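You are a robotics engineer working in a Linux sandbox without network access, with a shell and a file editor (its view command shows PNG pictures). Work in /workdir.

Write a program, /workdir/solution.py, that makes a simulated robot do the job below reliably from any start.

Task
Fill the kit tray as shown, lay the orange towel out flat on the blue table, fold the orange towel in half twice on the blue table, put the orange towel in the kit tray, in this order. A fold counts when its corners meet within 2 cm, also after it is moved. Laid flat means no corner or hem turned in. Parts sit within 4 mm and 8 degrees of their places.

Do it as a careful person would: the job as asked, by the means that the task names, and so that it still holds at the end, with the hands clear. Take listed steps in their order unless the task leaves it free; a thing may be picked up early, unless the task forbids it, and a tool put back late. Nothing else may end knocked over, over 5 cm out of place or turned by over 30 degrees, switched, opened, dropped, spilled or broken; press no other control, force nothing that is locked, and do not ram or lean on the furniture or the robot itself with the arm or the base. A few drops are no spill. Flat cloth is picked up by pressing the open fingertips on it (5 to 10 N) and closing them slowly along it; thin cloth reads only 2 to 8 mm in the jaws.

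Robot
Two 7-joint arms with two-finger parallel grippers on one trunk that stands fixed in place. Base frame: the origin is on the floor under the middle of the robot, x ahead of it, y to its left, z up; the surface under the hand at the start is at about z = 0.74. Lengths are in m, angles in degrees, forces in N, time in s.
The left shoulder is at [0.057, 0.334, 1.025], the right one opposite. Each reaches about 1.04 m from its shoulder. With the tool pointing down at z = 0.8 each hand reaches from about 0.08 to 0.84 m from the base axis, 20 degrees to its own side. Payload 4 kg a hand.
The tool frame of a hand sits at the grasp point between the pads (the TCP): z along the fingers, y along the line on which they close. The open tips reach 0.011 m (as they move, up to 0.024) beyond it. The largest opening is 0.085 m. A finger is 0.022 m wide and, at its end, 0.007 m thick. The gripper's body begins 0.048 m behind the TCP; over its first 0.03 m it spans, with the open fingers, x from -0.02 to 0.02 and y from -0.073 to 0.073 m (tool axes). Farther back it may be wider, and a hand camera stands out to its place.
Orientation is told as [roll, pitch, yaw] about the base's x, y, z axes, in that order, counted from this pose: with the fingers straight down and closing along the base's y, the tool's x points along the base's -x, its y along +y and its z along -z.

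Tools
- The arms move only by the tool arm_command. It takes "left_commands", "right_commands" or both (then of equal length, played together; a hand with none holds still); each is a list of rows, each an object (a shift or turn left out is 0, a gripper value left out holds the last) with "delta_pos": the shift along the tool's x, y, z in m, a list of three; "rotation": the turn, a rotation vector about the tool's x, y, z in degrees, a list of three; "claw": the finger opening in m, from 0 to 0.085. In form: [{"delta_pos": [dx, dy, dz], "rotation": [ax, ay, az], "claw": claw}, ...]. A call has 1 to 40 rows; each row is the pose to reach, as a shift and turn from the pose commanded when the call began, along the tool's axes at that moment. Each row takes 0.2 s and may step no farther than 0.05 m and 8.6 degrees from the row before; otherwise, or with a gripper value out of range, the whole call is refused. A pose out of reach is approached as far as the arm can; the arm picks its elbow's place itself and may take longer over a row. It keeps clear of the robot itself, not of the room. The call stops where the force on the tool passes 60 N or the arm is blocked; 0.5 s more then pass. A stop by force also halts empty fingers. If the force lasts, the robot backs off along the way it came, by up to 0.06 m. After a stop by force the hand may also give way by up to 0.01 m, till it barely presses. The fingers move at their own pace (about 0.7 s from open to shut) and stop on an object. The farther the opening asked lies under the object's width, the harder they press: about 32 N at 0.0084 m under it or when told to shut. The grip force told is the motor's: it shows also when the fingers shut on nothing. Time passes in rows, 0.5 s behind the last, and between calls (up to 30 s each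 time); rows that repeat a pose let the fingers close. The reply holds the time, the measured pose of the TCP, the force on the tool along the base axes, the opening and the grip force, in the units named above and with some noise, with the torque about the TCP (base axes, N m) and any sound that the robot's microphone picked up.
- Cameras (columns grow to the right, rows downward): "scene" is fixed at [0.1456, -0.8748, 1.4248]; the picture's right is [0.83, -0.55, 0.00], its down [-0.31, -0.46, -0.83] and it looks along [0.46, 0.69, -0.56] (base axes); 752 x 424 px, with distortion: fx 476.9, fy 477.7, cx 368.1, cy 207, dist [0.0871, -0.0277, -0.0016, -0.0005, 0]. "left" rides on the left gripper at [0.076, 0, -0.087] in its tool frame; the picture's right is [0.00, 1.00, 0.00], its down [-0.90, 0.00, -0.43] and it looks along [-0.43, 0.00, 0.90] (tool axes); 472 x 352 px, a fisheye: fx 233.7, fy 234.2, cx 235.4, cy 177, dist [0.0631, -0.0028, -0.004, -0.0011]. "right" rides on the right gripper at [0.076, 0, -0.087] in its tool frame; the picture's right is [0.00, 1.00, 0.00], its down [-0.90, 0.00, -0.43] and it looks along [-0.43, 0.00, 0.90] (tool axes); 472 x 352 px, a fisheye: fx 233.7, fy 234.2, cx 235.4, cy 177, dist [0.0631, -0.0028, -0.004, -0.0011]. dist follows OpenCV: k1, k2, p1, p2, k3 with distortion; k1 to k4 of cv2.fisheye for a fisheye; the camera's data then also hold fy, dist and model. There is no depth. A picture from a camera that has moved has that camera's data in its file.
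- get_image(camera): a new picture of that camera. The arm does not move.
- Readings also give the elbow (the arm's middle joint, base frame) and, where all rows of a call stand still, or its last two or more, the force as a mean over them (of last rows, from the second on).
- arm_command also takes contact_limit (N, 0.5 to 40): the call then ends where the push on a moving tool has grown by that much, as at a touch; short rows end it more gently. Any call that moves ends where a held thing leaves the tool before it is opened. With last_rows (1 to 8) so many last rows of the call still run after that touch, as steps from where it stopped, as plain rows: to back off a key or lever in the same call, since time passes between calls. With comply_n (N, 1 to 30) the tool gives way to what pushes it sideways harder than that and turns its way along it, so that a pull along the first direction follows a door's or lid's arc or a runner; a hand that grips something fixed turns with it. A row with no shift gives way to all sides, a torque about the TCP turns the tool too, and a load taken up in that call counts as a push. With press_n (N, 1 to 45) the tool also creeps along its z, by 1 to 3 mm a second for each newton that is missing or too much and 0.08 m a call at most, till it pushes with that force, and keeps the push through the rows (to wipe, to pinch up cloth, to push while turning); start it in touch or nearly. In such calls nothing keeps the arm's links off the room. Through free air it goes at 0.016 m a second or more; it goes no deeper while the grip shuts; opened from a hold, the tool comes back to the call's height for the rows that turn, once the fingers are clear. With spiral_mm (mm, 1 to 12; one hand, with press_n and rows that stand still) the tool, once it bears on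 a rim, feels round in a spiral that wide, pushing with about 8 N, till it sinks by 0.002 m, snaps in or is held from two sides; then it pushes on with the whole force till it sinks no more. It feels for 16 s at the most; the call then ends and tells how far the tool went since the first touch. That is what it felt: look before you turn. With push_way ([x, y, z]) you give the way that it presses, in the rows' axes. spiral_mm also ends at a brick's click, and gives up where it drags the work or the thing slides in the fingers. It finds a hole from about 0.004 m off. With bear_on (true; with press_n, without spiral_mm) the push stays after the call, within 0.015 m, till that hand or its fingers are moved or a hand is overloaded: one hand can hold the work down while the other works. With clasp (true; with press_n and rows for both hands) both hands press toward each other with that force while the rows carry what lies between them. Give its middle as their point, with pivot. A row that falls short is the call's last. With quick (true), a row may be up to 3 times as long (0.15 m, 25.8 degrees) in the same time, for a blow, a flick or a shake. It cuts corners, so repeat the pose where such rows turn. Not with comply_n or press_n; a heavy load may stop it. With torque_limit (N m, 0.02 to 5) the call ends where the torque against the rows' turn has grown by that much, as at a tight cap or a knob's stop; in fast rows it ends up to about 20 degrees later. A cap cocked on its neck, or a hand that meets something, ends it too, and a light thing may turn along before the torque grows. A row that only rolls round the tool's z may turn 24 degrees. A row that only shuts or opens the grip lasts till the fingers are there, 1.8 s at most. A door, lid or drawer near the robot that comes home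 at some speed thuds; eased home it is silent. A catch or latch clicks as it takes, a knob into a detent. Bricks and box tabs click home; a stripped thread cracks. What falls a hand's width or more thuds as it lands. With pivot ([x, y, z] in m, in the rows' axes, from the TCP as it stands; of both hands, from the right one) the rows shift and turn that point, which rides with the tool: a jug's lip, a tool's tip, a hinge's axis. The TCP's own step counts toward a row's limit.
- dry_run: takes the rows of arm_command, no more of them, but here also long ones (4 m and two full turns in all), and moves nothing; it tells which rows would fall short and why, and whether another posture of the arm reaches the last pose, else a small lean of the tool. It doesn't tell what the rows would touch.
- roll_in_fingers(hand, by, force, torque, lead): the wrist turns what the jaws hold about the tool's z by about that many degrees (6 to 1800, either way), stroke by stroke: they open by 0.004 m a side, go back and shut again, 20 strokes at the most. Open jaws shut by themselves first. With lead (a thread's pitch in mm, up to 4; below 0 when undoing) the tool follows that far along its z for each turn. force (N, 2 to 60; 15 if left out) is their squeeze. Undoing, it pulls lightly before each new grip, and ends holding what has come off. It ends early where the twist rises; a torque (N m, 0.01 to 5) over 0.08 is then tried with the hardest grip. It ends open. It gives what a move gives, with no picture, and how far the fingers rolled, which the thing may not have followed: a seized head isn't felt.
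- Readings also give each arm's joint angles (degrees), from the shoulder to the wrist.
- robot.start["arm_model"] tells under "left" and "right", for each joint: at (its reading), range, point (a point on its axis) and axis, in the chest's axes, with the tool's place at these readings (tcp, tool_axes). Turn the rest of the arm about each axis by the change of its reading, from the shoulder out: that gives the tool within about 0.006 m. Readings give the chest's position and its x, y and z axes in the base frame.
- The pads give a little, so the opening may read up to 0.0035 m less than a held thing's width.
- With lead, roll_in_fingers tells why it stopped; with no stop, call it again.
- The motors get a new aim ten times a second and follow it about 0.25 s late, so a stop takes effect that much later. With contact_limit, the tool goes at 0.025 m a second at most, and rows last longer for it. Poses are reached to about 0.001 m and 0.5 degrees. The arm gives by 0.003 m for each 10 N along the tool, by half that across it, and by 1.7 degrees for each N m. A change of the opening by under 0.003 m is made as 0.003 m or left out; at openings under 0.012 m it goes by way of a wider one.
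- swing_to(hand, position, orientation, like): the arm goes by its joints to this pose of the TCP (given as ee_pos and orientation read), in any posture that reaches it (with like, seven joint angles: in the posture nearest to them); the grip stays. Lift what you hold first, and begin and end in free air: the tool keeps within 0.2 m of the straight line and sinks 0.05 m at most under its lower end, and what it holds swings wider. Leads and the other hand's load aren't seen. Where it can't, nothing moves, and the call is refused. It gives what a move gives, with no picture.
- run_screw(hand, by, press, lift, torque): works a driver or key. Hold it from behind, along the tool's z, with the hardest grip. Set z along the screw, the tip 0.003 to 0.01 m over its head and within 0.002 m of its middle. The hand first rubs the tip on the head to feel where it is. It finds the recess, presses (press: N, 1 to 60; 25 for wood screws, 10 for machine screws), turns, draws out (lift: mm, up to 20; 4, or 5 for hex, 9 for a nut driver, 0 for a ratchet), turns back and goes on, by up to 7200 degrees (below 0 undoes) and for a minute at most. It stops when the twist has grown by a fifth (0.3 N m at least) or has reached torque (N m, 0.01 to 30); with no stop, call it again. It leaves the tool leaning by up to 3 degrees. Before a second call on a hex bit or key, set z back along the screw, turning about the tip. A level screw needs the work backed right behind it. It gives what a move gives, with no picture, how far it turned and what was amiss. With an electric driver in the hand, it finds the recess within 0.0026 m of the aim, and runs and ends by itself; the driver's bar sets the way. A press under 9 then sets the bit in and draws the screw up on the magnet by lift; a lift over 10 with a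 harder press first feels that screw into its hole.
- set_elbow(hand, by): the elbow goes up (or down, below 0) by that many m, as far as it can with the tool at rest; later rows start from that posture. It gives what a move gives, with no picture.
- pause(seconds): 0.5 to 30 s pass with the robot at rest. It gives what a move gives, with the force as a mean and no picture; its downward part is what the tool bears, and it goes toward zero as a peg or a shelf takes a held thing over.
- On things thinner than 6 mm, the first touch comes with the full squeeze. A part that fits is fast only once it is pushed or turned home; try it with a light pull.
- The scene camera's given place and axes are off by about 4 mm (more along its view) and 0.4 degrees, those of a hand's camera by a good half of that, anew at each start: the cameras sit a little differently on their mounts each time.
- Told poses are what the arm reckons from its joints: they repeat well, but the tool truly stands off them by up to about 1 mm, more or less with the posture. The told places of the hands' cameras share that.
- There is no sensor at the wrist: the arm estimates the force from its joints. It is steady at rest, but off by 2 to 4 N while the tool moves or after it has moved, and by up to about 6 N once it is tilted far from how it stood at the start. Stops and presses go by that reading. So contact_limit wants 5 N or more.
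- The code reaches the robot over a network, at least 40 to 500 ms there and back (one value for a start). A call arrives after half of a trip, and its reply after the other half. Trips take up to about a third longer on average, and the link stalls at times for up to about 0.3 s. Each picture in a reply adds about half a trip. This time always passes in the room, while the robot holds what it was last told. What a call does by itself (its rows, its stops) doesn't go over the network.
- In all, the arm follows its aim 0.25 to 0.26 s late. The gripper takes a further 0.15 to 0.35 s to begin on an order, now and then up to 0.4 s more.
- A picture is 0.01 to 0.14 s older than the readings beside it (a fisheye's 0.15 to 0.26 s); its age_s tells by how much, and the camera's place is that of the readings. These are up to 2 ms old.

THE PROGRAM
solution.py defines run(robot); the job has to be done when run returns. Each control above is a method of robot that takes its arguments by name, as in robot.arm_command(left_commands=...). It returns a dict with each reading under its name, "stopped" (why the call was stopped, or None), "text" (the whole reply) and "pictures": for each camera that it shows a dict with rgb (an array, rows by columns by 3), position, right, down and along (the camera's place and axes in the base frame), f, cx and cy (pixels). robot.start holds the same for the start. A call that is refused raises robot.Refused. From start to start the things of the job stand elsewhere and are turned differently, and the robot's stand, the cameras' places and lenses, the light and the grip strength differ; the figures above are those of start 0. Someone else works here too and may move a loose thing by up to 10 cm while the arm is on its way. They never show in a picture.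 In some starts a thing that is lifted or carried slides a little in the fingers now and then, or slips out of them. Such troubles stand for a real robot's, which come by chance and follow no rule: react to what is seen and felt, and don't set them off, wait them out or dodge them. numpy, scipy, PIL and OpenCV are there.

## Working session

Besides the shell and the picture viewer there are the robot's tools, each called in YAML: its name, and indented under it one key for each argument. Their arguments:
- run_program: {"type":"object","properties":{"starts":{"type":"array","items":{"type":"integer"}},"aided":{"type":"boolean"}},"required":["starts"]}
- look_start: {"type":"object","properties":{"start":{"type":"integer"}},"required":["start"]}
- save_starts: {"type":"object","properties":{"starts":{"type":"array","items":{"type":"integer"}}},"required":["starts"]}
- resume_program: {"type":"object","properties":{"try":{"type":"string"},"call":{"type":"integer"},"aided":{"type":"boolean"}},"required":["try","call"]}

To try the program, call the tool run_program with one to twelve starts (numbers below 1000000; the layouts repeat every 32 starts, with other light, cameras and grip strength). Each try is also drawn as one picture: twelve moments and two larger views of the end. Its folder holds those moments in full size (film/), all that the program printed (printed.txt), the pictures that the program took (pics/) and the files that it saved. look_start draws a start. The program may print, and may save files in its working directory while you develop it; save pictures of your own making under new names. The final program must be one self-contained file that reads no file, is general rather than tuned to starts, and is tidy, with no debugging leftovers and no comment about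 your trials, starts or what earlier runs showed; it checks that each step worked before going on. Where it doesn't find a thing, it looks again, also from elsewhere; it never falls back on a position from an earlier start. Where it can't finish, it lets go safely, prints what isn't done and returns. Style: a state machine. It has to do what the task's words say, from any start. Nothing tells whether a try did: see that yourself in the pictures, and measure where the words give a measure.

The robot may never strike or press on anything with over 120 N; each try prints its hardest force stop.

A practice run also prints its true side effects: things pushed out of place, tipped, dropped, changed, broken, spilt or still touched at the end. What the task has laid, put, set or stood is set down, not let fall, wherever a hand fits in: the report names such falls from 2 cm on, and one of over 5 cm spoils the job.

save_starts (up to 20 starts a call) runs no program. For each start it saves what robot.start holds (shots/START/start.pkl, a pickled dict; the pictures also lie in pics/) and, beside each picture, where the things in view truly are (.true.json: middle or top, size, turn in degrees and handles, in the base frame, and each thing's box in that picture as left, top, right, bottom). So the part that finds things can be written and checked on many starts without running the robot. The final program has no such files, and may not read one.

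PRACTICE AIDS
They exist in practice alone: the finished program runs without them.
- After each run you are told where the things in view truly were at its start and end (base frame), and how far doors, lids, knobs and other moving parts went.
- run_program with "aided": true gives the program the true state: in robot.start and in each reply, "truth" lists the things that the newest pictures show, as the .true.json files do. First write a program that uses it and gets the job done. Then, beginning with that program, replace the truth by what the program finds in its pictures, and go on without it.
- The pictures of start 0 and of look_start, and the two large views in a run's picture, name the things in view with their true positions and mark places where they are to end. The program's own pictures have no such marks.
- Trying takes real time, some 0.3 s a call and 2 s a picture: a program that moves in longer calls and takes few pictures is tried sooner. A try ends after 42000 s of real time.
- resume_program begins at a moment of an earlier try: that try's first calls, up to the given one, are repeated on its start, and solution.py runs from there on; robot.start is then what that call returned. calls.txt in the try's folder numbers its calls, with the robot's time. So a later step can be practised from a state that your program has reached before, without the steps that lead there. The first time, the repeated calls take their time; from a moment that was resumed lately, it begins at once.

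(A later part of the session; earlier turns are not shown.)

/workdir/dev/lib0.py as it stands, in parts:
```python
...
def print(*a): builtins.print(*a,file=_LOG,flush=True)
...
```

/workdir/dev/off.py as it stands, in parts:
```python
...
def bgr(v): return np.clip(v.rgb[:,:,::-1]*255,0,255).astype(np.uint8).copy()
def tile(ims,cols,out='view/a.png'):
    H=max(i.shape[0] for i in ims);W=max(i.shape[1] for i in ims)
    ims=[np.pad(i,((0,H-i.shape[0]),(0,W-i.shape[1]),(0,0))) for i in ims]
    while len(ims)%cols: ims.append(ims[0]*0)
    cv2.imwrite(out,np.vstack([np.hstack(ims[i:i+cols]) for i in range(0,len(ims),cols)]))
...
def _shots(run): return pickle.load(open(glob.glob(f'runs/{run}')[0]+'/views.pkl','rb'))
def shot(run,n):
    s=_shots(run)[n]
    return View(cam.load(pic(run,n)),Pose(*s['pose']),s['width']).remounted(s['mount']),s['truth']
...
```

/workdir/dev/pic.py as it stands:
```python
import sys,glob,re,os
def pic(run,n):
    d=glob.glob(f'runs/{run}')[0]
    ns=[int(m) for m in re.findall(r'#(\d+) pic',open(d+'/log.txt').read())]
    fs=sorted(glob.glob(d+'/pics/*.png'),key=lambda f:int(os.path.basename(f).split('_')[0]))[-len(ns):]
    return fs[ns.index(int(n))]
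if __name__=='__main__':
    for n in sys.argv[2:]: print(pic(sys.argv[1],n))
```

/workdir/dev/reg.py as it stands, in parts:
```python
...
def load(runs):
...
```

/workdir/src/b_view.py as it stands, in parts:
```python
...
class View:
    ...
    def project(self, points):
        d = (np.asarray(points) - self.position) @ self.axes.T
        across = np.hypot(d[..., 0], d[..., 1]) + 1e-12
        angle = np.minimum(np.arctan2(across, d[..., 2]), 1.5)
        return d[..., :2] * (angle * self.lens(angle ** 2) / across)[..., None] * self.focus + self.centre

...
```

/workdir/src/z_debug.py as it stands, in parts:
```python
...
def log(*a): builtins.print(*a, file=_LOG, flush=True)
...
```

```bash
cd /workdir && cat src/d_plan.py
```

```text
# ---------------------------------------------------------------- planning the parts' moves

class Terrain:
    """The heights of all that stands on the table."""
    CELL, CORNER, SHAPE = 0.002, np.array([-0.2, -1.0]), (450, 1000)
    CROWDING = ((0.0, np.inf), (0.002, 4.0), (0.004, 2.2), (0.008, 1.2), (0.014, 0.5))  # gap, cost

    def __init__(self, table, tray, parts, heaps, failed_poses):
        self.table, self.failed_poses = table, failed_poses
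        x, y = np.indices(self.SHAPE) * self.CELL + self.CORNER[:, None, None]
        behind, beside = x - Table.FREE_DEPTH, y - table.coordinates(tray.origin)[1]
        card = np.clip(2.5 * behind, 0, 0.27) * (beside < 0.29)
        carton = 0.125 * (behind > 0.06) * (beside < 0.64)
        covered = cv2.fillPoly(np.zeros(self.SHAPE, np.uint8), [self._cells(heap)[:, ::-1] for heap in heaps], 1)
        depth = cv2.distanceTransform(covered, cv2.DIST_L2, 3) * self.CELL
        heap = covered * np.minimum(0.02 + 0.8 * depth, 0.08)
        heights = np.maximum(tray.surface_z(table.point(x, y)), TABLE_Z + np.max([card, carton, heap], axis=0))
        for part in parts:
            for solid in (part.place(part.kind.body), part.place(part.kind.cap)):
                tiers = np.zeros(self.SHAPE)
                for level in np.unique(solid[:, 2].round(3)):
                    convex_fill(tiers, self._cells(solid[solid[:, 2] > level - 0.001])[:, ::-1], level)
                heights = np.maximum(heights, tiers)
        self._swollen = {0: np.float32(heights)}

    def _cells(self, points):
        cells = (np.stack(self.table.coordinates(points), -1) - self.CORNER) / self.CELL
        return np.clip(np.round(cells), 0, np.subtract(self.SHAPE, 1)).astype(np.int32)

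    def height(self, points, margin):
        """The greatest height within the margin around each point."""
        reach = round(margin / self.CELL)
        if reach not in self._swollen:
            disc = cv2.getStructuringElement(cv2.MORPH_ELLIPSE, (2 * reach + 1,) * 2)
            self._swollen[reach] = cv2.dilate(self._swollen[0], disc)
        cells = self._cells(points)
        return self._swollen[reach][cells[..., 0], cells[..., 1]]

    def overlap(self, points, margin):
        """How far the points would have to rise to be clear."""
        return (self.height(points, margin) - points[:, 2]).max()

    def awkwardness(self, hand, pose, opening):
        """The cost of lowering the hand into this pose; infinite where it can't be done."""
        if not (in_reach(hand, pose) and in_reach(hand, pose.shifted(0.1 * UP))):
            return np.inf
        between_tips = pose.tips(opening) + np.outer(np.linspace(-opening, opening, 20) / 2, pose.axes[:, 1])
        points = np.vstack([pose.p + hand_points(opening) @ pose.axes.T, between_tips])
        crowding = next((cost for margin, cost in self.CROWDING if self.overlap(points, margin) > -0.002), 0.0)
        failures = sum(flat_distance(pose.p, failed.p) < 0.03 and abs(pose.axes - failed.axes).max() < 0.15
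                       for failed in self.failed_poses)
        return crowding + 1.5 * failures + (pose.tilt / 35) ** 2 + (wrist_turn(hand, pose) / 110) ** 2

    def free_spots(self, radius):
        spots = self.table.point(*np.mgrid[0.07:0.34:0.025, -0.9:0.9:0.025]).reshape(-1, 3)
        return spots[self.table.carries(spots, 0.06) & (self.height(spots, radius) < TABLE_Z + 0.002)]


@dataclass(frozen=True)
class Grasp:
    """A way to hold a part: the hand's pose with the part where it now is."""
    hand: str
    pose: Pose
    part: Part
    play: float = 0.022  # how much wider than the part the fingers open
    cost: float = 0.0

    @property
    def span(self):
        across_width = abs(self.part.axes[:, 0] @ self.pose.axes[:, 1]) > 0.7
        return self.part.kind.width if across_width else self.part.kind.length

    @property
    def opening(self):
        return self.span + self.play

    def is_held_at(self, width):
        return abs(width - self.span + self.part.kind.give) < 0.004

    def carried_to(self, pose):
        """Where the part is once the hand has gone to that pose."""
        turn = pose.axes @ self.pose.axes.T
        return Part(self.part.kind, pose.p + turn @ (self.part.middle - self.pose.p), turn @ self.part.axes)

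    def pitch(self):
        """How far the part leans toward the camera; as much more tilt stands it up."""
        axis = self.part.axes[:, 2]
        return np.degrees(np.arctan2(axis @ unit(self.pose.head), axis[2]))

    def setting_on(self, spot, head, tilt):
        """The pose that rests the part on the spot."""
        pose = Pose(self.pose.p, head, tilt)
        part = self.carried_to(pose)
        return pose.shifted(spot - at_height(part.middle, part.points[:, 2].min()))


@dataclass(frozen=True)
class Transfer:
    grasp: Grasp
    place: Pose
    cost: float
    into_pocket: bool = False


POCKET_PLAY = 0.004  # how far the fingers must at least open among the seated parts
NUDGE_OPENING = 0.008
LEAST_TILT, MOST_TILT = -36, 66


def grasps_of(part, terrain):
    kind = part.kind
    if abs(part.lean - 90) < 75:
        heads, tilts = azimuth(part.axes[:, 2]) + np.array([0, 180]), (-35, -25, 0, 15, 30, 45, 55, 62)
        levels = kind.grip_height, kind.height / 2, 0.014
    else:
        heads = azimuth(part.axes[:, 0]) + np.arange(0, 360, 15 if kind.is_round else 90)
        tilts = (0, 10, 20, 30, 40, 50, 60) if part.lean < 90 else (-35, -28, 0, 25, 55, 62)
        levels = [kind.grip_height if part.lean < 90 else kind.height - kind.grip_height]
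    bites = [bite for bite in (0.015, 0.009, 0.003) if bite + kind.height - kind.grip_height > 0.010]

    def ways(hand, head, tilt, level, bite):
        for play in (0.022, 0.009):
            pose = Pose.of_tips(part.place(UP * level), wrap(head), tilt, width=kind.width)
            grasp = Grasp(hand, pose.shifted(bite * pose.axes[:, 2]), part, play)
            cost = terrain.awkwardness(hand, grasp.pose, grasp.opening)
            if cost < np.inf and not part.contains_any(grasp.pose.p + hand_points(grasp.opening) @ pose.axes.T):
                yield replace(grasp, cost=cost + 100 * (0.015 - bite) + 150 * (0.022 - play))

    found = [cheapest(ways(*way)) for way in itertools.product(HANDS, heads, tilts, levels, bites)]
    return sorted(filter(None, found), key=lambda grasp: grasp.cost)


def cheapest(options):
    return min((o for o in options if o and o.cost < np.inf), key=lambda o: o.cost, default=None)


def unlike(grasps):
    """The cheapest of the grasps that hold the part the same way."""
    kept = {}
    for grasp in grasps:
        depth = round(np.linalg.norm(grasp.pose.p - grasp.part.place(np.zeros(3))), 3)
        kept.setdefault((grasp.hand, grasp.span, depth, round(grasp.pose.tilt + grasp.pitch())), grasp)
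    return list(kept.values())


def plan_insertion(grasps, tray, terrain):
    def options(grasp):
        kind, tilt = grasp.part.kind, grasp.pose.tilt + grasp.pitch()
        squared = 0 if grasp.span == kind.width else 90
        for turn in range(0, 360, 15 if kind.is_round else 180) if LEAST_TILT < tilt < MOST_TILT else ():
            place = grasp.setting_on(tray.pocket(kind), wrap(tray.ahead + squared + turn), tilt)
            cost = terrain.awkwardness(grasp.hand, place, grasp.span + POCKET_PLAY)
            yield Transfer(grasp, place, grasp.cost + cost, into_pocket=True)

    return cheapest(option for grasp in unlike(grasps) for option in options(grasp))


def plan_set_down(grasp, tilt, spots, terrain, turns=range(-120, 121, 30)):
    """The best way to rest the part, with the hand at this tilt, on the first spot that allows it."""
    for spot in spots if LEAST_TILT < tilt < MOST_TILT else ():
        places = [grasp.setting_on(spot, azimuth(spot - SHOULDER[grasp.hand]) + turn, tilt) for turn in turns]
        best = cheapest(Transfer(grasp, place, grasp.cost + terrain.awkwardness(grasp.hand, place, grasp.opening))
                        for place in places)
        if best:
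            return best
    return None


def nearest(spots, point, count):
    return spots[np.argsort(np.linalg.norm(spots - point, axis=1))[:count]]


def plan_handover(grasps, tray, terrain):
    """Moves the part to a spot from where a hand can take it on to its pocket."""
    part = grasps[0].part
    spots = terrain.free_spots(part.kind.length / 2 + 0.035)
    stretch = [np.linalg.norm((spots - SHOULDER[hand])[:, :2], axis=1) for hand in HANDS]
    spots = spots[np.argsort(np.max(stretch, axis=0))[:24:4]]
    options = []
    for grasp, spot in itertools.product(unlike(grasps)[:3], spots):
        for turns in [range(-120, 121, 30)] if part.kind.is_round else [(-30,), (30,), (90,)]:
            first = plan_set_down(grasp, grasp.pose.tilt + grasp.pitch(), [spot], terrain, turns)
            second = first and plan_insertion(grasps_of(grasp.carried_to(first.place), terrain), tray, terrain)
            if second:
                options.append(replace(first, cost=first.cost + second.cost))
        if len(options) >= 3:
            break
    return cheapest(options)


def plan_righting(grasps, terrain):
    """Stands a fallen part up, or else lays it so that this can be done next."""
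    part = grasps[0].part
    spots = terrain.free_spots(0.06)
    handy = nearest(spots, terrain.table.point(0.12, 0.0), 12)
    choices = np.vstack([nearest(spots, part.middle, 6), handy])
    if part.lean > 135:
        return cheapest(plan_set_down(grasp, grasp.pose.tilt + by, choices, terrain)
                        for grasp in unlike(grasps) for by in (90, -90))
    standing = cheapest(plan_set_down(grasp, grasp.pose.tilt + grasp.pitch(), choices, terrain) for grasp in grasps)
    return standing or cheapest(
        plan_set_down(grasp, grasp.pose.tilt + grasp.pitch() - 90 * np.sign(grasp.pitch()), handy, terrain,
                      (-30, 0, 30) if grasp.pitch() < 0 else (-120, 120)) for grasp in grasps)


def plan_transfer(part, tray, terrain):
    """The next move on the part's way into its pocket, or None."""
    grasps = grasps_of(part, terrain)
    if not grasps:
        return None
    if part.lean > 15:
        return plan_righting(grasps, terrain)
    direct = plan_insertion(grasps, tray, terrain)
    if direct and direct.cost < 3:
        return direct
    handover = plan_handover(grasps, tray, terrain)
    return cheapest([direct, handover and replace(handover, cost=handover.cost + 1)])


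def plan_nudge(part, tray, terrain):
    """Rolls or slides a hemmed-in part toward open ground, under the fingertips."""
    crest = at_height(part.middle, part.points[:, 2].max())
    handy = terrain.table.point(0.15, 0.0)
    goal = min((spot for spot in terrain.free_spots(0.06) if flat_distance(spot, crest) > 0.04),
               key=lambda spot: 2 * flat_distance(spot, crest) + flat_distance(spot, handy), default=handy)
    if tray.bed_holds(part.points):
        goal = tray.bed_middle
    onward = azimuth(lowest_route(crest, goal, nearer_hand(crest), 0, 0.025, terrain)[:4][-1] - crest)
    lies = abs(part.lean - 90) < 30
    options = []
    for veer, hand, turn, tilt, lead in itertools.product(range(0, 360, 90 if lies else 45), HANDS, range(0, 360, 90),
                                                          (0, 15, 30), (-0.006, -0.002, 0.002)):
        way = azimuth(part.axes[:, 2 * lies]) + veer
        if terrain.overlap(part.points + 0.012 * unit(way), 0.0) > 0.006:
            continue
        start = Pose.of_tips(crest + lead * unit(way), wrap(way + turn), tilt, width=NUDGE_OPENING)
        end = start.shifted((0.012 - 2 * lead) * unit(way))
        cost = sum(terrain.awkwardness(hand, pose, NUDGE_OPENING) for pose in (start, end))
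        options.append(Transfer(Grasp(hand, start, part), end, cost + abs(wrap(way - onward)) / 5 + 400 * lead))
    return cheapest(options)


def lowest_route(start, goal, hand, tilt, radius, terrain):
    """A way over the table that goes round things rather than over them."""
    table = terrain.table
    spots = table.point(*np.mgrid[0:0.47:0.01, -0.9:0.9:0.01])
    stretch = np.linalg.norm((spots - SHOULDER[hand])[..., :2], axis=-1)
    ends = [flat_distance(end, SHOULDER[hand]) for end in (start, goal)]
    closest, farthest = min(0.3 + WRIST_BEHIND_TCP * np.sin(np.radians(tilt)), *ends), max(0.68, *ends)
    toll = (1 + 150 * (terrain.height(spots, radius) - TABLE_Z) + 3 * ~table.carries(spots, 0.06)
            + 10 * ~table.carries(spots, 0.025) + 100 * ((stretch < closest) | (stretch > farthest))).ravel()
    spots = spots.reshape(-1, 3)
    a, b = cKDTree(spots).query_pairs(0.023, output_type="ndarray").T
    roads = csr_matrix(((toll[a] + toll[b]) * np.linalg.norm(spots[a] - spots[b], axis=1), (a, b)), (len(spots),) * 2)
    first, last = (np.linalg.norm((spots - end)[:, :2], axis=1).argmin() for end in (start, goal))
    _, onward = dijkstra(roads, directed=False, indices=last, return_predecessors=True)
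    route = [first]
    while route[-1] != last:
        route.append(onward[route[-1]])
    return np.vstack([at_height(start, TABLE_Z), spots[route[1:-1]], at_height(goal, TABLE_Z)])


def carry_path(grasp, start, end, terrain, clearance=0.011):
    """Poses that take the part from above one pose to above the other, close over what is below it."""
    hand, kind = grasp.hand, grasp.part.kind
    route = lowest_route(start.p, end.p, hand, max(start.tilt, end.tilt), kind.length / 2 + 0.02, terrain)
    travelled = np.r_[0, np.cumsum(np.linalg.norm(np.diff(route, axis=0), axis=1) + 1e-6)]
    turns = wrist_turn(hand, start), wrist_turn(hand, end)
    count = int(max(travelled[-1] / 0.018, np.hypot(turns[1] - turns[0], end.tilt - start.tilt) / 5)) + 2
    poses, heights = [], []
    for share in np.linspace(0, 1, count):
        p = np.array([np.interp(share * travelled[-1], travelled, column) for column in route.T])
        bearing, turn = azimuth(p - SHOULDER[hand]), np.interp(share, (0, 1), turns)
        tilt = np.interp(share, (0, 1), (start.tilt, end.tilt))
        eased = [Pose(at_height(p, start.p[2] + 0.05), bearing + less, tilt) for less in np.linspace(turn, 0, 21)]
        pose = next((pose for pose in eased if in_reach(hand, pose)), None) or within_reach(hand, eased[0])
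        load = np.vstack([pose.p + hand_points(grasp.span) @ pose.axes.T, grasp.carried_to(pose).points])
        poses.append(pose)
        rise = terrain.overlap(load, 0.008)
        hurdle = load[:, 2].min() + rise - TABLE_Z
        heights.append(pose.p[2] + rise + clearance + min(2 * hurdle, 0.0075 if grasp.part.lean < 15 else 0.024))
    heights = ndimage.maximum_filter1d(heights, 3)
    return [replace(pose, p=at_height(pose.p, z)) for pose, z in zip(poses, heights)]
```

View /workdir/runs/108_start274/film.png

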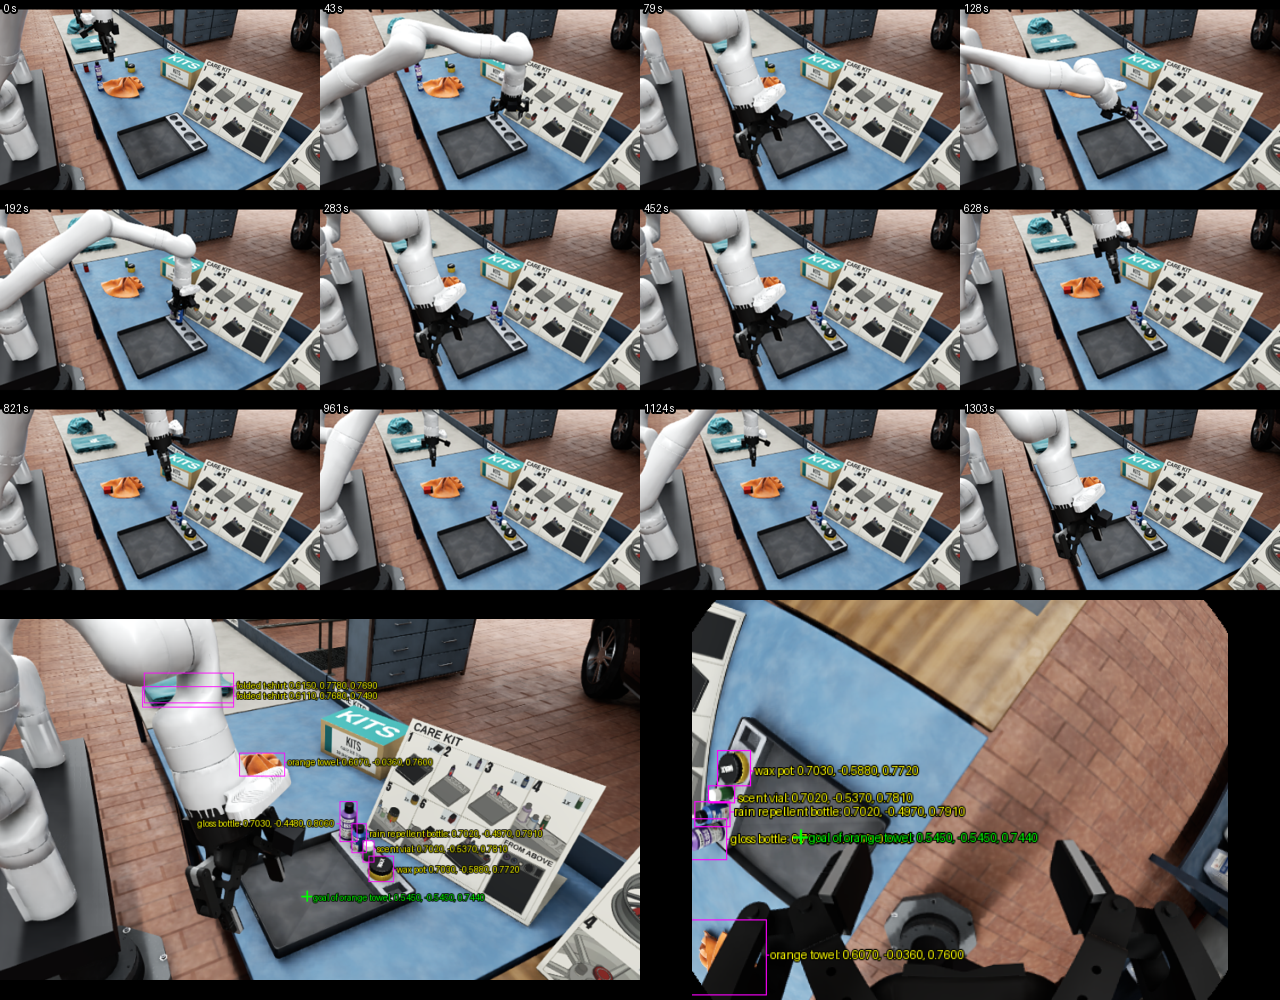

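```bash
cd /workdir && cat dev/lastpics.py; cat dev/off.py; grep -nE "PART|SETBACK" runs/108_start274/log.txt | tail -n 12; ls runs/108_start274/pics | tail -n 14
```

```text
exec(open('dev/off.py').read())
ims=[]
for pat in sys.argv[1:]:
  for r,n,l in tagged(pat,'^TOWEL5'):
    for k in sorted(k for k in _shots(r) if k<=n)[-2:]:
        v,T=shot(r,k); c=np.int32(v.project(np.array([T['orange towel']['centre']]))[0]); ims.append(cv2.resize(cv2.getRectSubPix(bgr(v),(270,270),tuple(map(float,c))),None,fx=1.4,fy=1.4))
tile(ims,4)
import sys,glob,json,re,pickle,os
sys.path.insert(0,'dev')
for _f in sorted(glob.glob('src/[a-y]_*.py')): exec(compile(open(_f).read(),_f,'exec'))
import cam; from data import frames
np.set_printoptions(precision=4,suppress=True,linewidth=200)
def state(f,k):
    h=f[:-4].split('_')[-1]; last=None
    for l in open(os.path.dirname(f)+'/../log.txt'):
        m=re.match(r'\s+#(\d+) [\d.]+ (\w) (\[.*?\]) (\[.*?\]) F .*? w ([-\d.]+)',l)
        if m and int(m[1])<k and m[2]==h[0]: last=m
    y,r,t=Rotation.from_euler('xyz',eval(last[4]),degrees=True).as_euler('ZXY',degrees=True)
    return Pose(np.array(eval(last[3])),wrap(y-180),t,-r),float(last[5])
def view(f,k): return View(cam.load(f),*state(f,k))
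PAL=np.uint8([[0,0,0],[255,0,255],[230,190,150],[70,70,70],[255,255,255],[200,0,130],[255,0,0],[0,170,0],[0,255,255],[0,0,255],[0,140,255]])
def bgr(v): return np.clip(v.rgb[:,:,::-1]*255,0,255).astype(np.uint8).copy()
def tile(ims,cols,out='view/a.png'):
    H=max(i.shape[0] for i in ims);W=max(i.shape[1] for i in ims)
    ims=[np.pad(i,((0,H-i.shape[0]),(0,W-i.shape[1]),(0,0))) for i in ims]
    while len(ims)%cols: ims.append(ims[0]*0)
    cv2.imwrite(out,np.vstack([np.hstack(ims[i:i+cols]) for i in range(0,len(ims),cols)]))
from pic import pic
PAL=np.uint8([[0,0,0],[255,0,255],[230,190,150],[50,50,50],[130,130,130],[255,255,255],[255,160,160],[200,0,130],[255,0,0],[0,170,0],[0,255,255],[0,0,255],[0,140,255]])
@lru_cache
def _shots(run): return pickle.load(open(glob.glob(f'runs/{run}')[0]+'/views.pkl','rb'))
def shot(run,n):
    s=_shots(run)[n]
    return View(cam.load(pic(run,n)),Pose(*s['pose']),s['width']).remounted(s['mount']),s['truth']
def tagged(pattern,tag):
    for d in sorted(glob.glob(f'runs/{pattern}')):
        n=None
        for l in open(d+'/log.txt'):
            if (m:=re.match(r'\s+#(\d+) pic [lr]',l)): n=int(m[1])
            elif re.search(tag,l): yield os.path.basename(d),n,l.strip()
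def true_part(k,T):
    t=T[k.name]; return Part(k,np.array(t['centre']),np.eye(3)).moved(0,0,0,t['yaw'])
def draw_part(im,v,part,z=1,col=(0,255,0)):
    for s in (part.kind.body,part.kind.cap):
        cv2.polylines(im,[cv2.convexHull(np.int32(((v.project(part.place(s))+.5)*z-.5)*16))],True,col,1,cv2.LINE_AA,4)
746:SETBACK no hand gets at the applicator block
763:PART appli survey [ 1.3 -2.1 -6. ] lean 90/90 yaw 6
772:PART appli close [-1.6 -0.  -6. ] lean 90/90 yaw 8
774:SETBACK no hand gets at the applicator block
790:PART appli survey [ 1.6 -0.9 -6. ] lean 90/90 yaw 8
799:PART appli close [-1.6 -0.2 -6. ] lean 90/90 yaw 5
801:SETBACK no hand gets at the applicator block
817:PART appli survey [ 1.2 -1.2 -6. ] lean 90/90 yaw 6
826:PART appli close [-1.2 -0.4 -6. ] lean 90/90 yaw 8
828:SETBACK no hand gets at the applicator block
844:PART appli survey [ 1.2 -2.6 -6. ] lean 90/90 yaw 5
853:PART appli close [-1.3 -0.3 -6. ] lean 90/90 yaw 10
581_right.json
581_right.png
584_right.json
584_right.png
590_left.json
590_left.png
591_right.json
591_right.png
594_left.json
594_left.png
598_right.json
598_right.png
601_right.json
601_right.png
```

```bash
cd /workdir && rm -f view/a.png && python3 - <<'E'
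exec(open('dev/off.py').read())
ims=[]
for k in (590,594,598,601):
    v,T=shot('108_start274',k); c=np.int32(v.project(np.array([T['applicator block']['centre']]))[0]); ims.append(cv2.resize(cv2.getRectSubPix(bgr(v),(150,150),tuple(map(float,c))),None,fx=2.2,fy=2.2))
tile(ims,4)
E
cat src/c_things.py | sed -n '/^class Part/,$p'
```

```text
class Part:
    kind: Kind
    middle: np.ndarray
    axes: np.ndarray
    is_seated: bool = False

    def place(self, points):
        """From the part's own frame into the base frame."""
        return self.middle + (points - UP * self.kind.height / 2) @ self.axes.T

    @property
    def points(self):
        return self.place(np.vstack([self.kind.body, self.kind.cap]))

    def contains_any(self, points):
        own = (points - self.middle) @ self.axes + UP * self.kind.height / 2
        return any(((own > solid.min(0)) & (own < solid.max(0))).all(1).any()
                   for solid in (self.kind.body, self.kind.cap))

    @property
    def lean(self):
        return np.degrees(np.arccos(np.clip(self.axes[2, 2], -1, 1)))

    def moved(self, x, y, z=0.0, turn=0.0, tip=0.0):
        """Shifted, turned about the upright, and tipped farther the way that it leans."""
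        hinge = unit(azimuth(self.axes[:, 2]) + 90)
        rotation = cv2.Rodrigues(UP * np.radians(turn))[0] @ cv2.Rodrigues(hinge * np.radians(tip))[0]
        return replace(self, middle=self.middle + [x, y, z], axes=rotation @ self.axes)


def seated(kind, tray):
    """The part as it stands in its pocket."""
    axes = Rotation.from_euler("z", tray.ahead + 90, degrees=True).as_matrix()
    return Part(kind, tray.pocket(kind) + UP * kind.height / 2, axes, is_seated=True)


class Match:
    """Tells how well a part in a given pose agrees with the colours in one picture."""
    ZOOM = 3

    def __init__(self, kind, view, tray):
        self.view = view
        body, cap = np.full((2, ORANGE + 1), -0.4, np.float32)
        body[[GREY, LIGHT, BLUISH]] = (0, 0.4, 0.5) if kind.labelled else (-0.5, -0.8, -0.2)
        cap[[DARK, GREY, LIGHT, BLUISH]] = (0.8, 0.5, -0.2, 0.1) if kind.cap_colour == DARK else (-0.4, 0.3, 0.8, 0.1)
        body[[TABLE, kind.body_colour]], cap[[TABLE, kind.body_colour]] = (-1, 1), -1
        body[[UNSEEN, OTHER]] = cap[[UNSEEN, OTHER]] = 0
        bed = np.zeros_like(view.labels)
        convex_fill(bed, view.project(tray.bed_corners()), 1)
        dark_anyway = bed & np.isin(view.labels, (DARK, GREY))
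        layers = [np.minimum(worth[view.labels], 1 - dark_anyway) for worth in (body, cap)]
        layers.append(np.float32(view.labels == kind.body_colour))
        self.body, self.cap, self.own = (cv2.resize(layer, None, fx=self.ZOOM, fy=self.ZOOM) for layer in layers)

    def tally(self, part):
        """Of the pixels that the part covers: their worth, how many tell anything, how many have its colour."""
        floor = [-np.inf, -np.inf, Tray.INSERT_Z if part.is_seated else 0]
        solids = [np.maximum(part.place(solid), floor) for solid in (part.kind.body, part.kind.cap)]
        outlines = [(self.view.project(solid) + 0.5) * self.ZOOM - 0.5 for solid in solids]
        size = self.body.shape[::-1]
        low = np.clip(np.vstack(outlines).min(0) - 1, 0, size).astype(int)
        high = np.clip(np.vstack(outlines).max(0) + 2, 0, size).astype(int)
        if (high <= low).any():
            return 0.0, 0, 0.0
        canvas = np.zeros((high - low)[::-1], np.uint8)
        cap_in_front = (self.view.position - solids[1][0]) @ part.axes[:, 2] > 0
        for piece in (0, 1) if cap_in_front else (1, 0):
            convex_fill(canvas, outlines[piece] - low, piece + 1)
        window = np.s_[low[1]:high[1], low[0]:high[0]]
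        worths = np.r_[self.body[window][canvas == 1], self.cap[window][canvas == 2]]
        return worths.sum(), np.count_nonzero(worths), self.own[window][canvas > 0].sum()

    def score(self, part):
        return self.tally(part)[0]

    def quality(self, part):
        worth, count, _ = self.tally(part)
        return worth / max(count, 200)


def resting_turns(kind):
    """The ways in which the part can rest: on its foot, on a side, on its cap."""
    spins = [0] if kind.is_round else [0, 90]
    turns = [0] if kind.is_round else range(0, 180, 30)
    leans = (0, 180) if kind.height < 2 * kind.width else (0,)
    angles = [(turn, lean, 0) for lean in leans for turn in turns]
    angles += [(turn, 90, spin) for turn in range(0, 360, 30) for spin in spins]
    return Rotation.from_euler("ZYZ", angles, degrees=True).as_matrix()


def refine(part, matches, step=0.004, free=False):
    """Shifts and turns the part to its best agreement; free lets it also rise and tip."""
    turn = 0 if part.kind.is_round and abs(part.axes[2, 2]) > 0.999 else 8
    best, _ = climb(lambda d: sum(match.score(part.moved(*d)) for match in matches),
                    np.zeros(5), [step, step, step * free, turn, 8 * free], 5)
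    return part.moved(*best)


def find_part(kind, views, table, tray):
    """The pose that explains the pictures best, or None."""
    matches = [Match(kind, view, tray) for view in views]
    sightings = []
    for view in views:
        _, _, stats, centroids = cv2.connectedComponentsWithStats(np.uint8(view.labels == kind.body_colour))
        blobs = [(area, pixel) for area, pixel in zip(stats[1:, cv2.CC_STAT_AREA], centroids[1:])
                 if area > 6 and table.carries(view.on_plane(pixel, TABLE_Z + 0.03), -0.03)]
        sightings += [(view, pixel) for _, pixel in sorted(blobs, key=lambda blob: -blob[0])[:3]]
    guesses = {}
    for (number, (view, pixel)), axes in itertools.product(enumerate(sightings), resting_turns(kind)):
        part = Part(kind, np.zeros(3), axes)
        body, bottom = part.place(UP * kind.body[:, 2].max() / 2), part.points[:, 2].min()
        for level, behind in itertools.product((TABLE_Z, Tray.FLOOR_Z, Tray.INSERT_Z), (0, 0.35 * kind.width)):
            sighted = view.on_plane(pixel, level + body[2] - bottom)
            guess = part.moved(*sighted + behind * unit(azimuth(sighted - view.position)) - body)
            if level == TABLE_Z or abs(tray.surface_z(guess.middle) - level) < 0.003:
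                score = sum(match.score(guess) for match in matches)
                guesses.setdefault((number, round(part.lean), level), []).append((score, guess))
    leaders = sorted((max(group, key=lambda g: g[0]) for group in guesses.values()), key=lambda g: -g[0])
    leaders = [guess for _, guess in leaders]
    fits = [refine(guess, matches) for stance in (0, 90, 180)
            for guess in [guess for guess in leaders if round(guess.lean) == stance][:3]]
    if not fits:
        return None
    if not kind.is_round:
        fits += [refine(part.moved(0, 0, 0, turn), matches) for part in fits for turn in (60, 120)]

    def evidence(part):
        worth, _, own = np.sum([match.tally(part) for match in matches], axis=0)
        return min(worth, 6 * own) * (1.1 if part.lean < 1 else 1) * (1.25 if part.is_seated else 1)

    in_pocket = refine(seated(kind, tray), matches, step=0.002)
    if flat_distance(in_pocket.middle, tray.pocket(kind)) < 0.012:
        fits.append(in_pocket)
    part = max(fits, key=evidence)
    if part.lean > 1 and len(views) > 1:
        propped = refine(part, matches, free=True)
        if evidence(propped) > 1.1 * evidence(part) and propped.points[:, 2].min() > TABLE_Z - 0.004:
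            part = propped
    covered = max(match.tally(part)[1] for match in matches)
    return part if max(match.quality(part) for match in matches) > 0.24 and evidence(part) > 0.1 * covered else None
Traceback (most recent call last):
  File "<stdin>", line 4, in <module>
  File "<string>", line 26, in shot
KeyError: 590
```

View /workdir/view/a.png

```text
The path /workdir/view/a.png does not exist. Please provide a valid path.
```

```bash
cd /workdir && rm -f view/a.png && python3 - <<'E'
exec(open('dev/off.py').read())
ims=[]
for k in sorted(_shots('108_start274'))[-4:]:
    v,T=shot('108_start274',k); print(k); c=np.int32(v.project(np.array([T['applicator block']['centre']]))[0]); ims.append(cv2.resize(cv2.getRectSubPix(bgr(v),(150,150),tuple(map(float,c))),None,fx=2.2,fy=2.2))
tile(ims,4)
E
grep TABLE runs/108_start274/log.txt
```

```text
534
537
541
544
```

View /workdir/view/a.png

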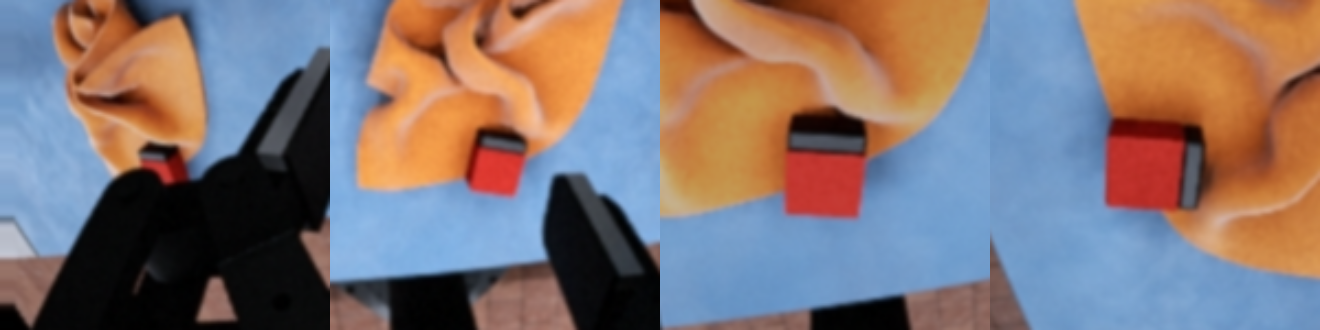

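```bash
cd /workdir && grep -n "Terrain(" src/*.py dev/*.py | head; cat src/z_debug.py; grep -nE "^(TRAY|STATE)" runs/108_start271/log.txt | awk '{print $1,$2,$3,$4,$5,$6,$7,$8,$9}' | sed -n '1,400p' | grep -v STATE | head -20
```

```text
src/f_job.py:283:        return Terrain(self.table, self.tray, parts, [self.towel.outline] if self.wanted else [], self.failed_poses)
dev/fallen.py:17:    T=Terrain(tb,tr,[seated(q,tr) for q in KIT[:i]]+[true_part(q,th) for q in KIT[i+1:] if q.name in th],[tw],[])
dev/fallen_bed.py:17:    T=Terrain(tb,tr,[seated(q,tr) for q in KIT[:i]]+[true_part(q,th) for q in KIT[i+1:] if q.name in th],[tw],[])

# ---- development only
import builtins, pickle, time as _time
_LOG = open('log.txt', 'w')
def log(*a): builtins.print(*a, file=_LOG, flush=True)
np.set_printoptions(precision=4, suppress=True, linewidth=200)
class Spy:
    def __init__(s, robot):
        s.r = robot; s.start = robot.start; s.Refused = robot.Refused; s.n = 0; s.truth = {}; s.truths = {}; s.note(robot.start)
    def note(s, r):
        for t in r.get('truth') or []:
            s.truth[t['name'] + ('_top' if 'top' in t else '')] = t
        if r.get('pictures'):
            pass
    def __getattr__(s, name):
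        def call(**kw):
            try: r = getattr(s.r, name)(**kw)
            except s.r.Refused as e:
                log('   REFUSED', name, e); raise
            s.n += 1; s.note(r)
            if name == 'get_image': log('   #%d pic %s' % (s.n, kw['camera']))
            elif 'time' in r:
                hs = [h for h in HANDS if h + '_commands' in kw or kw.get('hand') == h]
                ex = [l for l in r['text'].split('\n') if not l.startswith(('left_', 'right_', 'chest', 'time', 'truth', 'left joints', 'right joints'))]
                o = {k: v for k, v in kw.items() if not k.endswith('_commands') and k not in ('hand', 'position', 'orientation', 'like', 'push_way')}
                for h in hs:
                    log('   #%d %.1f' % (s.n, r['time']), h[0], r[h + '_ee_pos'], r[h + '_orientation'], 'F', r[h + '_contact_force'], 'w', r[h + '_width'], r[h + '_grasp_force'], 'q', [round(q) for q in r[h + '_joint angles']], o or '', ex or '')
            return r
        return call
Pose.__repr__ = lambda s: '<%.3f %.3f %.3f h%.0f t%.0f r%.0f>' % (*s.p, s.head, s.tilt, s.roll)
def check_tray(job, share):
    t = job.robot.robot.truth.get('kit tray_top')
    if t: log('TRAY share %.2f' % share, ((job.tray.origin - t['top'] - .157 * unit(t['yaw'] + 90))[:2] * 1e3).round(1), '%.1f' % (job.tray.ahead - t['yaw'] - 90))
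def check_part(job, part, tag):
    if isinstance(part, dict): return [check_part(job, p, tag) for p in part.values()]
    t = job.robot.robot.truth.get(part.kind.name)
    if t: log('PART', part.kind.name[:5], tag, ((part.middle - t['centre']) * 1e3).round(1), 'lean %.0f/%.0f' % (part.lean, t['tilt']), '' if part.kind.is_round else 'yaw %.0f' % wrap(azimuth(part.axes[:, 0]) - t['yaw'], 180))
    else: log('PART', part.kind.name[:5], tag, part.middle, 'lean %.0f' % part.lean)
def check_held(job):
    if job.robot.robot.truth:
        job.robot.view(job.held.hand); check_part(job, job.held.carried_to(job.robot.pose(job.held.hand)), 'held')
_SHOTS = {}
_view = Robot.view
def _spy_view(s, hand, *a, **k):
    v = _view(s, hand, *a, **k); p = v.pose
    _SHOTS[s.robot.n] = dict(hand=hand, pose=(p.p, p.head, p.tilt, p.roll), width=v.width, mount=s.mount_error.get(hand, np.zeros(6)), truth=dict(s.robot.truth))
    pickle.dump(_SHOTS, open('views.pkl', 'wb'))
    return v
Robot.view = _spy_view
def check_towel(job, layers):
    t = job.robot.robot.truth.get('orange towel'); tw = job.towel
    log('TABLE', *job.table.origin[:2], job.table.ahead, job.table.coordinates(job.bench.point(.2, 0))[1])
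    head = 'TOWEL%d area %.2f size %.0f %.0f' % (layers, tw.area / .35**2, *np.multiply(tw.size, 1e3)) + ('' if tw.is_smooth or layers == 1 else ' ROUGH')
    if not t: return log(head)
    c = np.array(t['own_corners']); side = np.linalg.norm(c - np.roll(c, -1, 0), axis=1)
    if layers == 1:
        job.order = [np.linalg.norm(c - p, axis=1).argmin() for p in tw.box]
        return log(head, 'open %.2f top %.0f' % (t['lies_open'], 1e3 * (t['top_z'] - .74)), 'sides', np.int32(side * 1e3))
    c = c[job.order][::-1]; f = azimuth(tw.box[0] - tw.box[1]) - 90 + 0 * (layers == 5)
    off = lambda i, j: '(%.0f %.0f)' % tuple(1e3 * np.array(Frame(c[j], f).coordinates(c[i])))
    if layers == 2: log(head, 'L', off(3, 0), 'R', off(2, 1), 'top %.0f' % (1e3 * (t['top_z'] - .74)))
    else: log(head, off(3, 0), off(2, 0), off(1, 0), 'MAX %.0f' % (1e3 * max(flat_distance(a, b) for a in c for b in c)), 'z', np.int32(1e3 * (c[[0, 3, 2, 1], 2] - .74)))
def check_glance(job, hand, layers, seen, expected):
    t = job.robot.robot.truth.get('orange towel'); f = lambda v: '(%.0f %.0f)' % tuple(v[:2] * 1e3)
    extra = ''
    if t and layers == 1: extra = 'true' + f(np.array(t['own_corners'])[job.order][3 - HANDS.index(hand)] - seen)
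    log('GLANCE', hand[0], f(seen - expected), extra)
Job.snap = lambda *a: None
21:TRAY share 1.00 [-0.3 0.4] 0.1   
32:TRAY share 1.00 [0.5 1.2] 0.1   
63:TRAY share 0.86 [-0.6 0.2] -0.0   
90:TRAY share 0.90 [0.7 1.1] 0.1   
145:TRAY share 0.22 [0.7 1.1] 0.1   
172:TRAY share 0.82 [1. 1.] 0.3   
226:TRAY share 0.01 [-30.9 121.5] -1.7   
250:TRAY share 0.06 [0.9 0.6] -0.3   
278:TRAY share 0.34 [0.9 0.6] -0.3   
305:TRAY share 0.77 [ 1. -0.2] -0.3  
334:TRAY share 0.36 [ 1. -0.2] -0.3  
361:TRAY share 0.68 [0.2 0.4] 0.0   
415:TRAY share 0.45 [-1.4 0.8] 0.2   
441:TRAY share 0.46 [-0.1 3.5] -0.1   
480:TRAY share 0.48 [-0.3 2.2] -0.1   
519:TRAY share 0.44 [-0.1 2.6] -0.2   
596:TRAY share 0.52 [-0.3 0.1] 0.0   
648:TRAY share 0.46 [-0.4 -0.2] -0.1   
675:TRAY share 0.45 [-0.3 2.4] 0.0   
712:TRAY share 0.48 [-0. 2.8] -0.1   
```

```bash
cd /workdir && python3 - <<'E'
import pickle,re,numpy as np
S=pickle.load(open('runs/108_start271/views.pkl','rb')); L=open('runs/108_start271/log.txt').read()
last=None
for k in sorted(S):
    t=S[k]['truth'].get('kit tray_top')
    if t and (last is None or np.linalg.norm(np.array(t['top'])-last)>.003):
        last=np.array(t['top']); i=re.search(r'#%d '%k,L).start()
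        print(k,t['top'],t['yaw'],re.findall(r'STATE (\w+)',L[:i])[-3:])
E
```

```text
6 [0.595, -0.395, 0.744] -90.0 ['get_bearings']
145 [0.627, -0.52, 0.744] -88.0 ['pick_part', 'carry_part', 'insert_part']
156 [0.639, -0.527, 0.744] -86.0 ['insert_part', 'recover', 'survey']
220 [0.644, -0.525, 0.744] -86.0 ['carry_part', 'insert_part', 'choose_move']
```

```bash
cd /workdir && sed -n 208,245p runs/108_start271/log.txt | cut -c1-220; python3 - <<'E'
import glob,re,numpy as np
v=[]
for f in sorted(glob.glob('runs/09[0-9]_*/log.txt')+glob.glob('runs/10*/log.txt')):
    L=open(f).read()
    for m in re.finditer(r'STATE insert_part\n(?:.*\n){1,3}?TRAY share ([\d.]+) (\[.*?\])',L): v.append((float(m[1]),m[2],f[5:17]))
print(len(v)); print(sorted(v)[:25])
E
```

```text
   #135 pic left
PART scent close [-0.9 -2.3  0. ] lean 0/0 
PLAN right <0.493 0.001 0.795 h45 t10 r0> <0.753 -0.386 0.803 h75 t10 r0> 1.1908279475135533 True
STATE pick_part
   #136 278.3 l [0.3649, 0.7755, 1.0388] [0.1, 15.2, -124.9] F [-0.3, -0.4, -1.3] w 0.0852 0.1 q [-42, 22, 21, 84, -10, 61, 9]  
   #137 284.3 r [0.4931, 0.0008, 0.8464] [0.1, 9.8, -135.0] F [-0.2, 0.3, 0.0] w 0.0524 0.1 q [28, 38, -13, 93, 11, 40, 0]  
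   #138 285.1 r [0.493, 0.0006, 0.8461] [0.1, 9.8, -135.0] F [0.2, 0.4, 0.0] w 0.0524 0.0 q [28, 38, -13, 93, 11, 40, -1]  
   #139 pic right
PART scent again q0.72 [-1.3 -0.5  0. ] lean 0/0 
   #140 286.2 r [0.4927, 0.0025, 0.8378] [0.1, 10.3, -135.0] F [-0.1, 0.3, 1.6] w 0.0445 0.1 q [29, 39, -13, 94, 11, 38, -1]  
   #141 288.4 r [0.4918, 0.0021, 0.7948] [-0.2, 9.9, -135.0] F [-0.6, 0.6, 2.2] w 0.0445 0.0 q [29, 43, -12, 96, 12, 32, -1] {'contact_limit': 12} 
   #142 290.2 r [0.4918, 0.0022, 0.7949] [-0.2, 9.9, -135.0] F [-0.7, 0.6, 2.2] w 0.022 36.6 q [29, 43, -12, 96, 12, 32, -1]  
STATE carry_part
CARRY 31 [0.011 0.011 0.011 0.011 0.011 0.011 0.051 0.023 0.023 0.049 0.049]
   #143 297.7 r [0.7535, -0.3889, 0.8484] [0.6, 9.7, -105.0] F [-6.4, -1.4, 6.8] w 0.022 36.2 q [-16, 66, -28, 36, 16, 78, 77]  
STATE insert_part
   #144 298.4 r [0.7542, -0.3885, 0.8483] [0.6, 9.7, -105.0] F [-4.8, -0.9, 5.9] w 0.022 36.4 q [-16, 66, -28, 36, 16, 78, 77]  
   #145 pic right
TRAY share 0.01 [-30.9 121.5] -1.7
PART scent held [ 0.  -7.4 23.5] lean 1/5 
   #146 299.6 r [0.7539, -0.3874, 0.8477] [1.1, 9.8, -104.7] F [-6.1, -1.2, 14.2] w 0.022 36.2 q [-17, 66, -28, 37, 16, 77, 77]  
   #147 300.9 r [0.7547, -0.3886, 0.8481] [1.6, 10.0, -104.7] F [-3.5, 1.6, 3.3] w 0.022 36.1 q [-17, 65, -28, 38, 16, 76, 77] {'contact_limit': 7} ["stopped in row 3 (right hand): the force on the tool changed by as muc
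DEPTH 45.3
DEPTH 45.3
SETBACK the scent vial does not go into its pocket
STATE recover
   #148 305.2 r [0.745, -0.5709, 0.8216] [0.1, 9.6, 161.0] F [-5.5, 2.3, 5.5] w 0.0216 35.5 q [-20, 63, -2, 44, 2, 64, 0]  
   #149 306.3 r [0.7462, -0.5713, 0.8218] [0.0, 10.0, 161.0] F [-0.3, 1.2, 1.6] w 0.0216 35.6 q [-20, 63, -2, 45, 2, 63, 0] {'contact_limit': 7} ["stopped in row 3 (right hand): the force on the tool changed by as much a
   #150 307.5 r [0.7463, -0.5708, 0.8213] [0.0, 9.9, 161.0] F [-0.5, 0.8, 1.1] w 0.0264 0.0 q [-20, 63, -2, 44, 2, 63, 0]  
   #151 308.3 l [0.3648, 0.7757, 1.0389] [0.1, 15.2, -125.0] F [-1.2, -1.8, -0.6] w 0.0852 0.0 q [-42, 22, 21, 84, -10, 61, 9]  
   #152 309.8 r [0.7461, -0.5705, 0.9087] [0.0, 9.9, 161.1] F [-1.1, 0.4, 1.2] w 0.0264 0.1 q [-20, 59, -2, 36, 2, 75, 0]  
   #153 313.4 r [0.367, -0.7767, 1.0417] [-0.1, 14.9, 124.9] F [-0.3, -0.3, 0.4] w 0.0852 0.1 q [-50, 22, 8, 82, -4, 62, 4]  
STATE survey
   #154 316.9 l [0.6054, 0.4171, 1.0794] [-0.1, 12.1, -171.4] F [1.3, -0.9, -0.8] w 0.0852 0.1 q [-7, 24, 4, 70, -2, 73, 2]  
   #154 316.9 r [0.6135, -0.3873, 1.078] [0.3, 12.0, 174.5] F [-1.2, 0.0, 1.0] w 0.0852 0.1 q [-12, 26, -10, 69, 5, 74, -3]  
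   #155 317.7 l [0.6052, 0.4173, 1.0792] [-0.1, 12.1, -171.3] F [1.3, -0.9, -0.9] w 0.0852 0.2 q [-7, 24, 4, 70, -2, 73, 2]  
   #155 317.7 r [0.6133, -0.3876, 1.0781] [0.3, 12.0, 174.4] F [-1.2, 0.0, 1.1] w 0.0852 0.0 q [-12, 26, -10, 69, 5, 74, -3]  
   #156 pic left
252
[(0.01, '[-30.9 121.5]', '108_start271'), (0.04, '[ 1.4 -1.2]', '091_start230'), (0.06, '[ 0.8 -3.2]', '097_start241'), (0.08, '[ 1.7 -0.2]', '106_start260'), (0.09, '[ 0.1 -1.9]', '108_start267'), (0.09, '[ 0.5 -1. ]', '106_start265'), (0.1, '[-0.1 -0.5]', '106_start262'), (0.1, '[2.2 0.2]', '091_start222'), (0.11, '[ 0.1 -0.1]', '091_start225'), (0.11, '[-0.2 -2.3]', '097_start235'), (0.11, '[-0.4  0.3]', '108_start273'), (0.11, '[-2.2  0.1]', '106_start256'), (0.11, '[0.5 0.5]', '097_start238'), (0.12, '[ 0.2 -0.3]', '106_start261'), (0.12, '[-0.5  1.1]', '091_start228'), (0.12, '[-0.5 -0. ]', '097_start239'), (0.13, '[ 0.6 -0.8]', '097_start242'), (0.13, '[ 1.  -0.3]', '108_start276'), (0.13, '[ 1.6 -0.5]', '097_start240'), (0.13, '[-1.7 -0.8]', '091_start229'), (0.14, '[ 0.4 -0.9]', '091_start219'), (0.14, '[-0.7 -1.1]', '108_start272'), (0.14, '[-0.8 -1.2]', '091_start221'), (0.15, '[0.2 0.5]', '108_start270'), (0.18, '[-0.5  0.5]', '097_start232')]
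```

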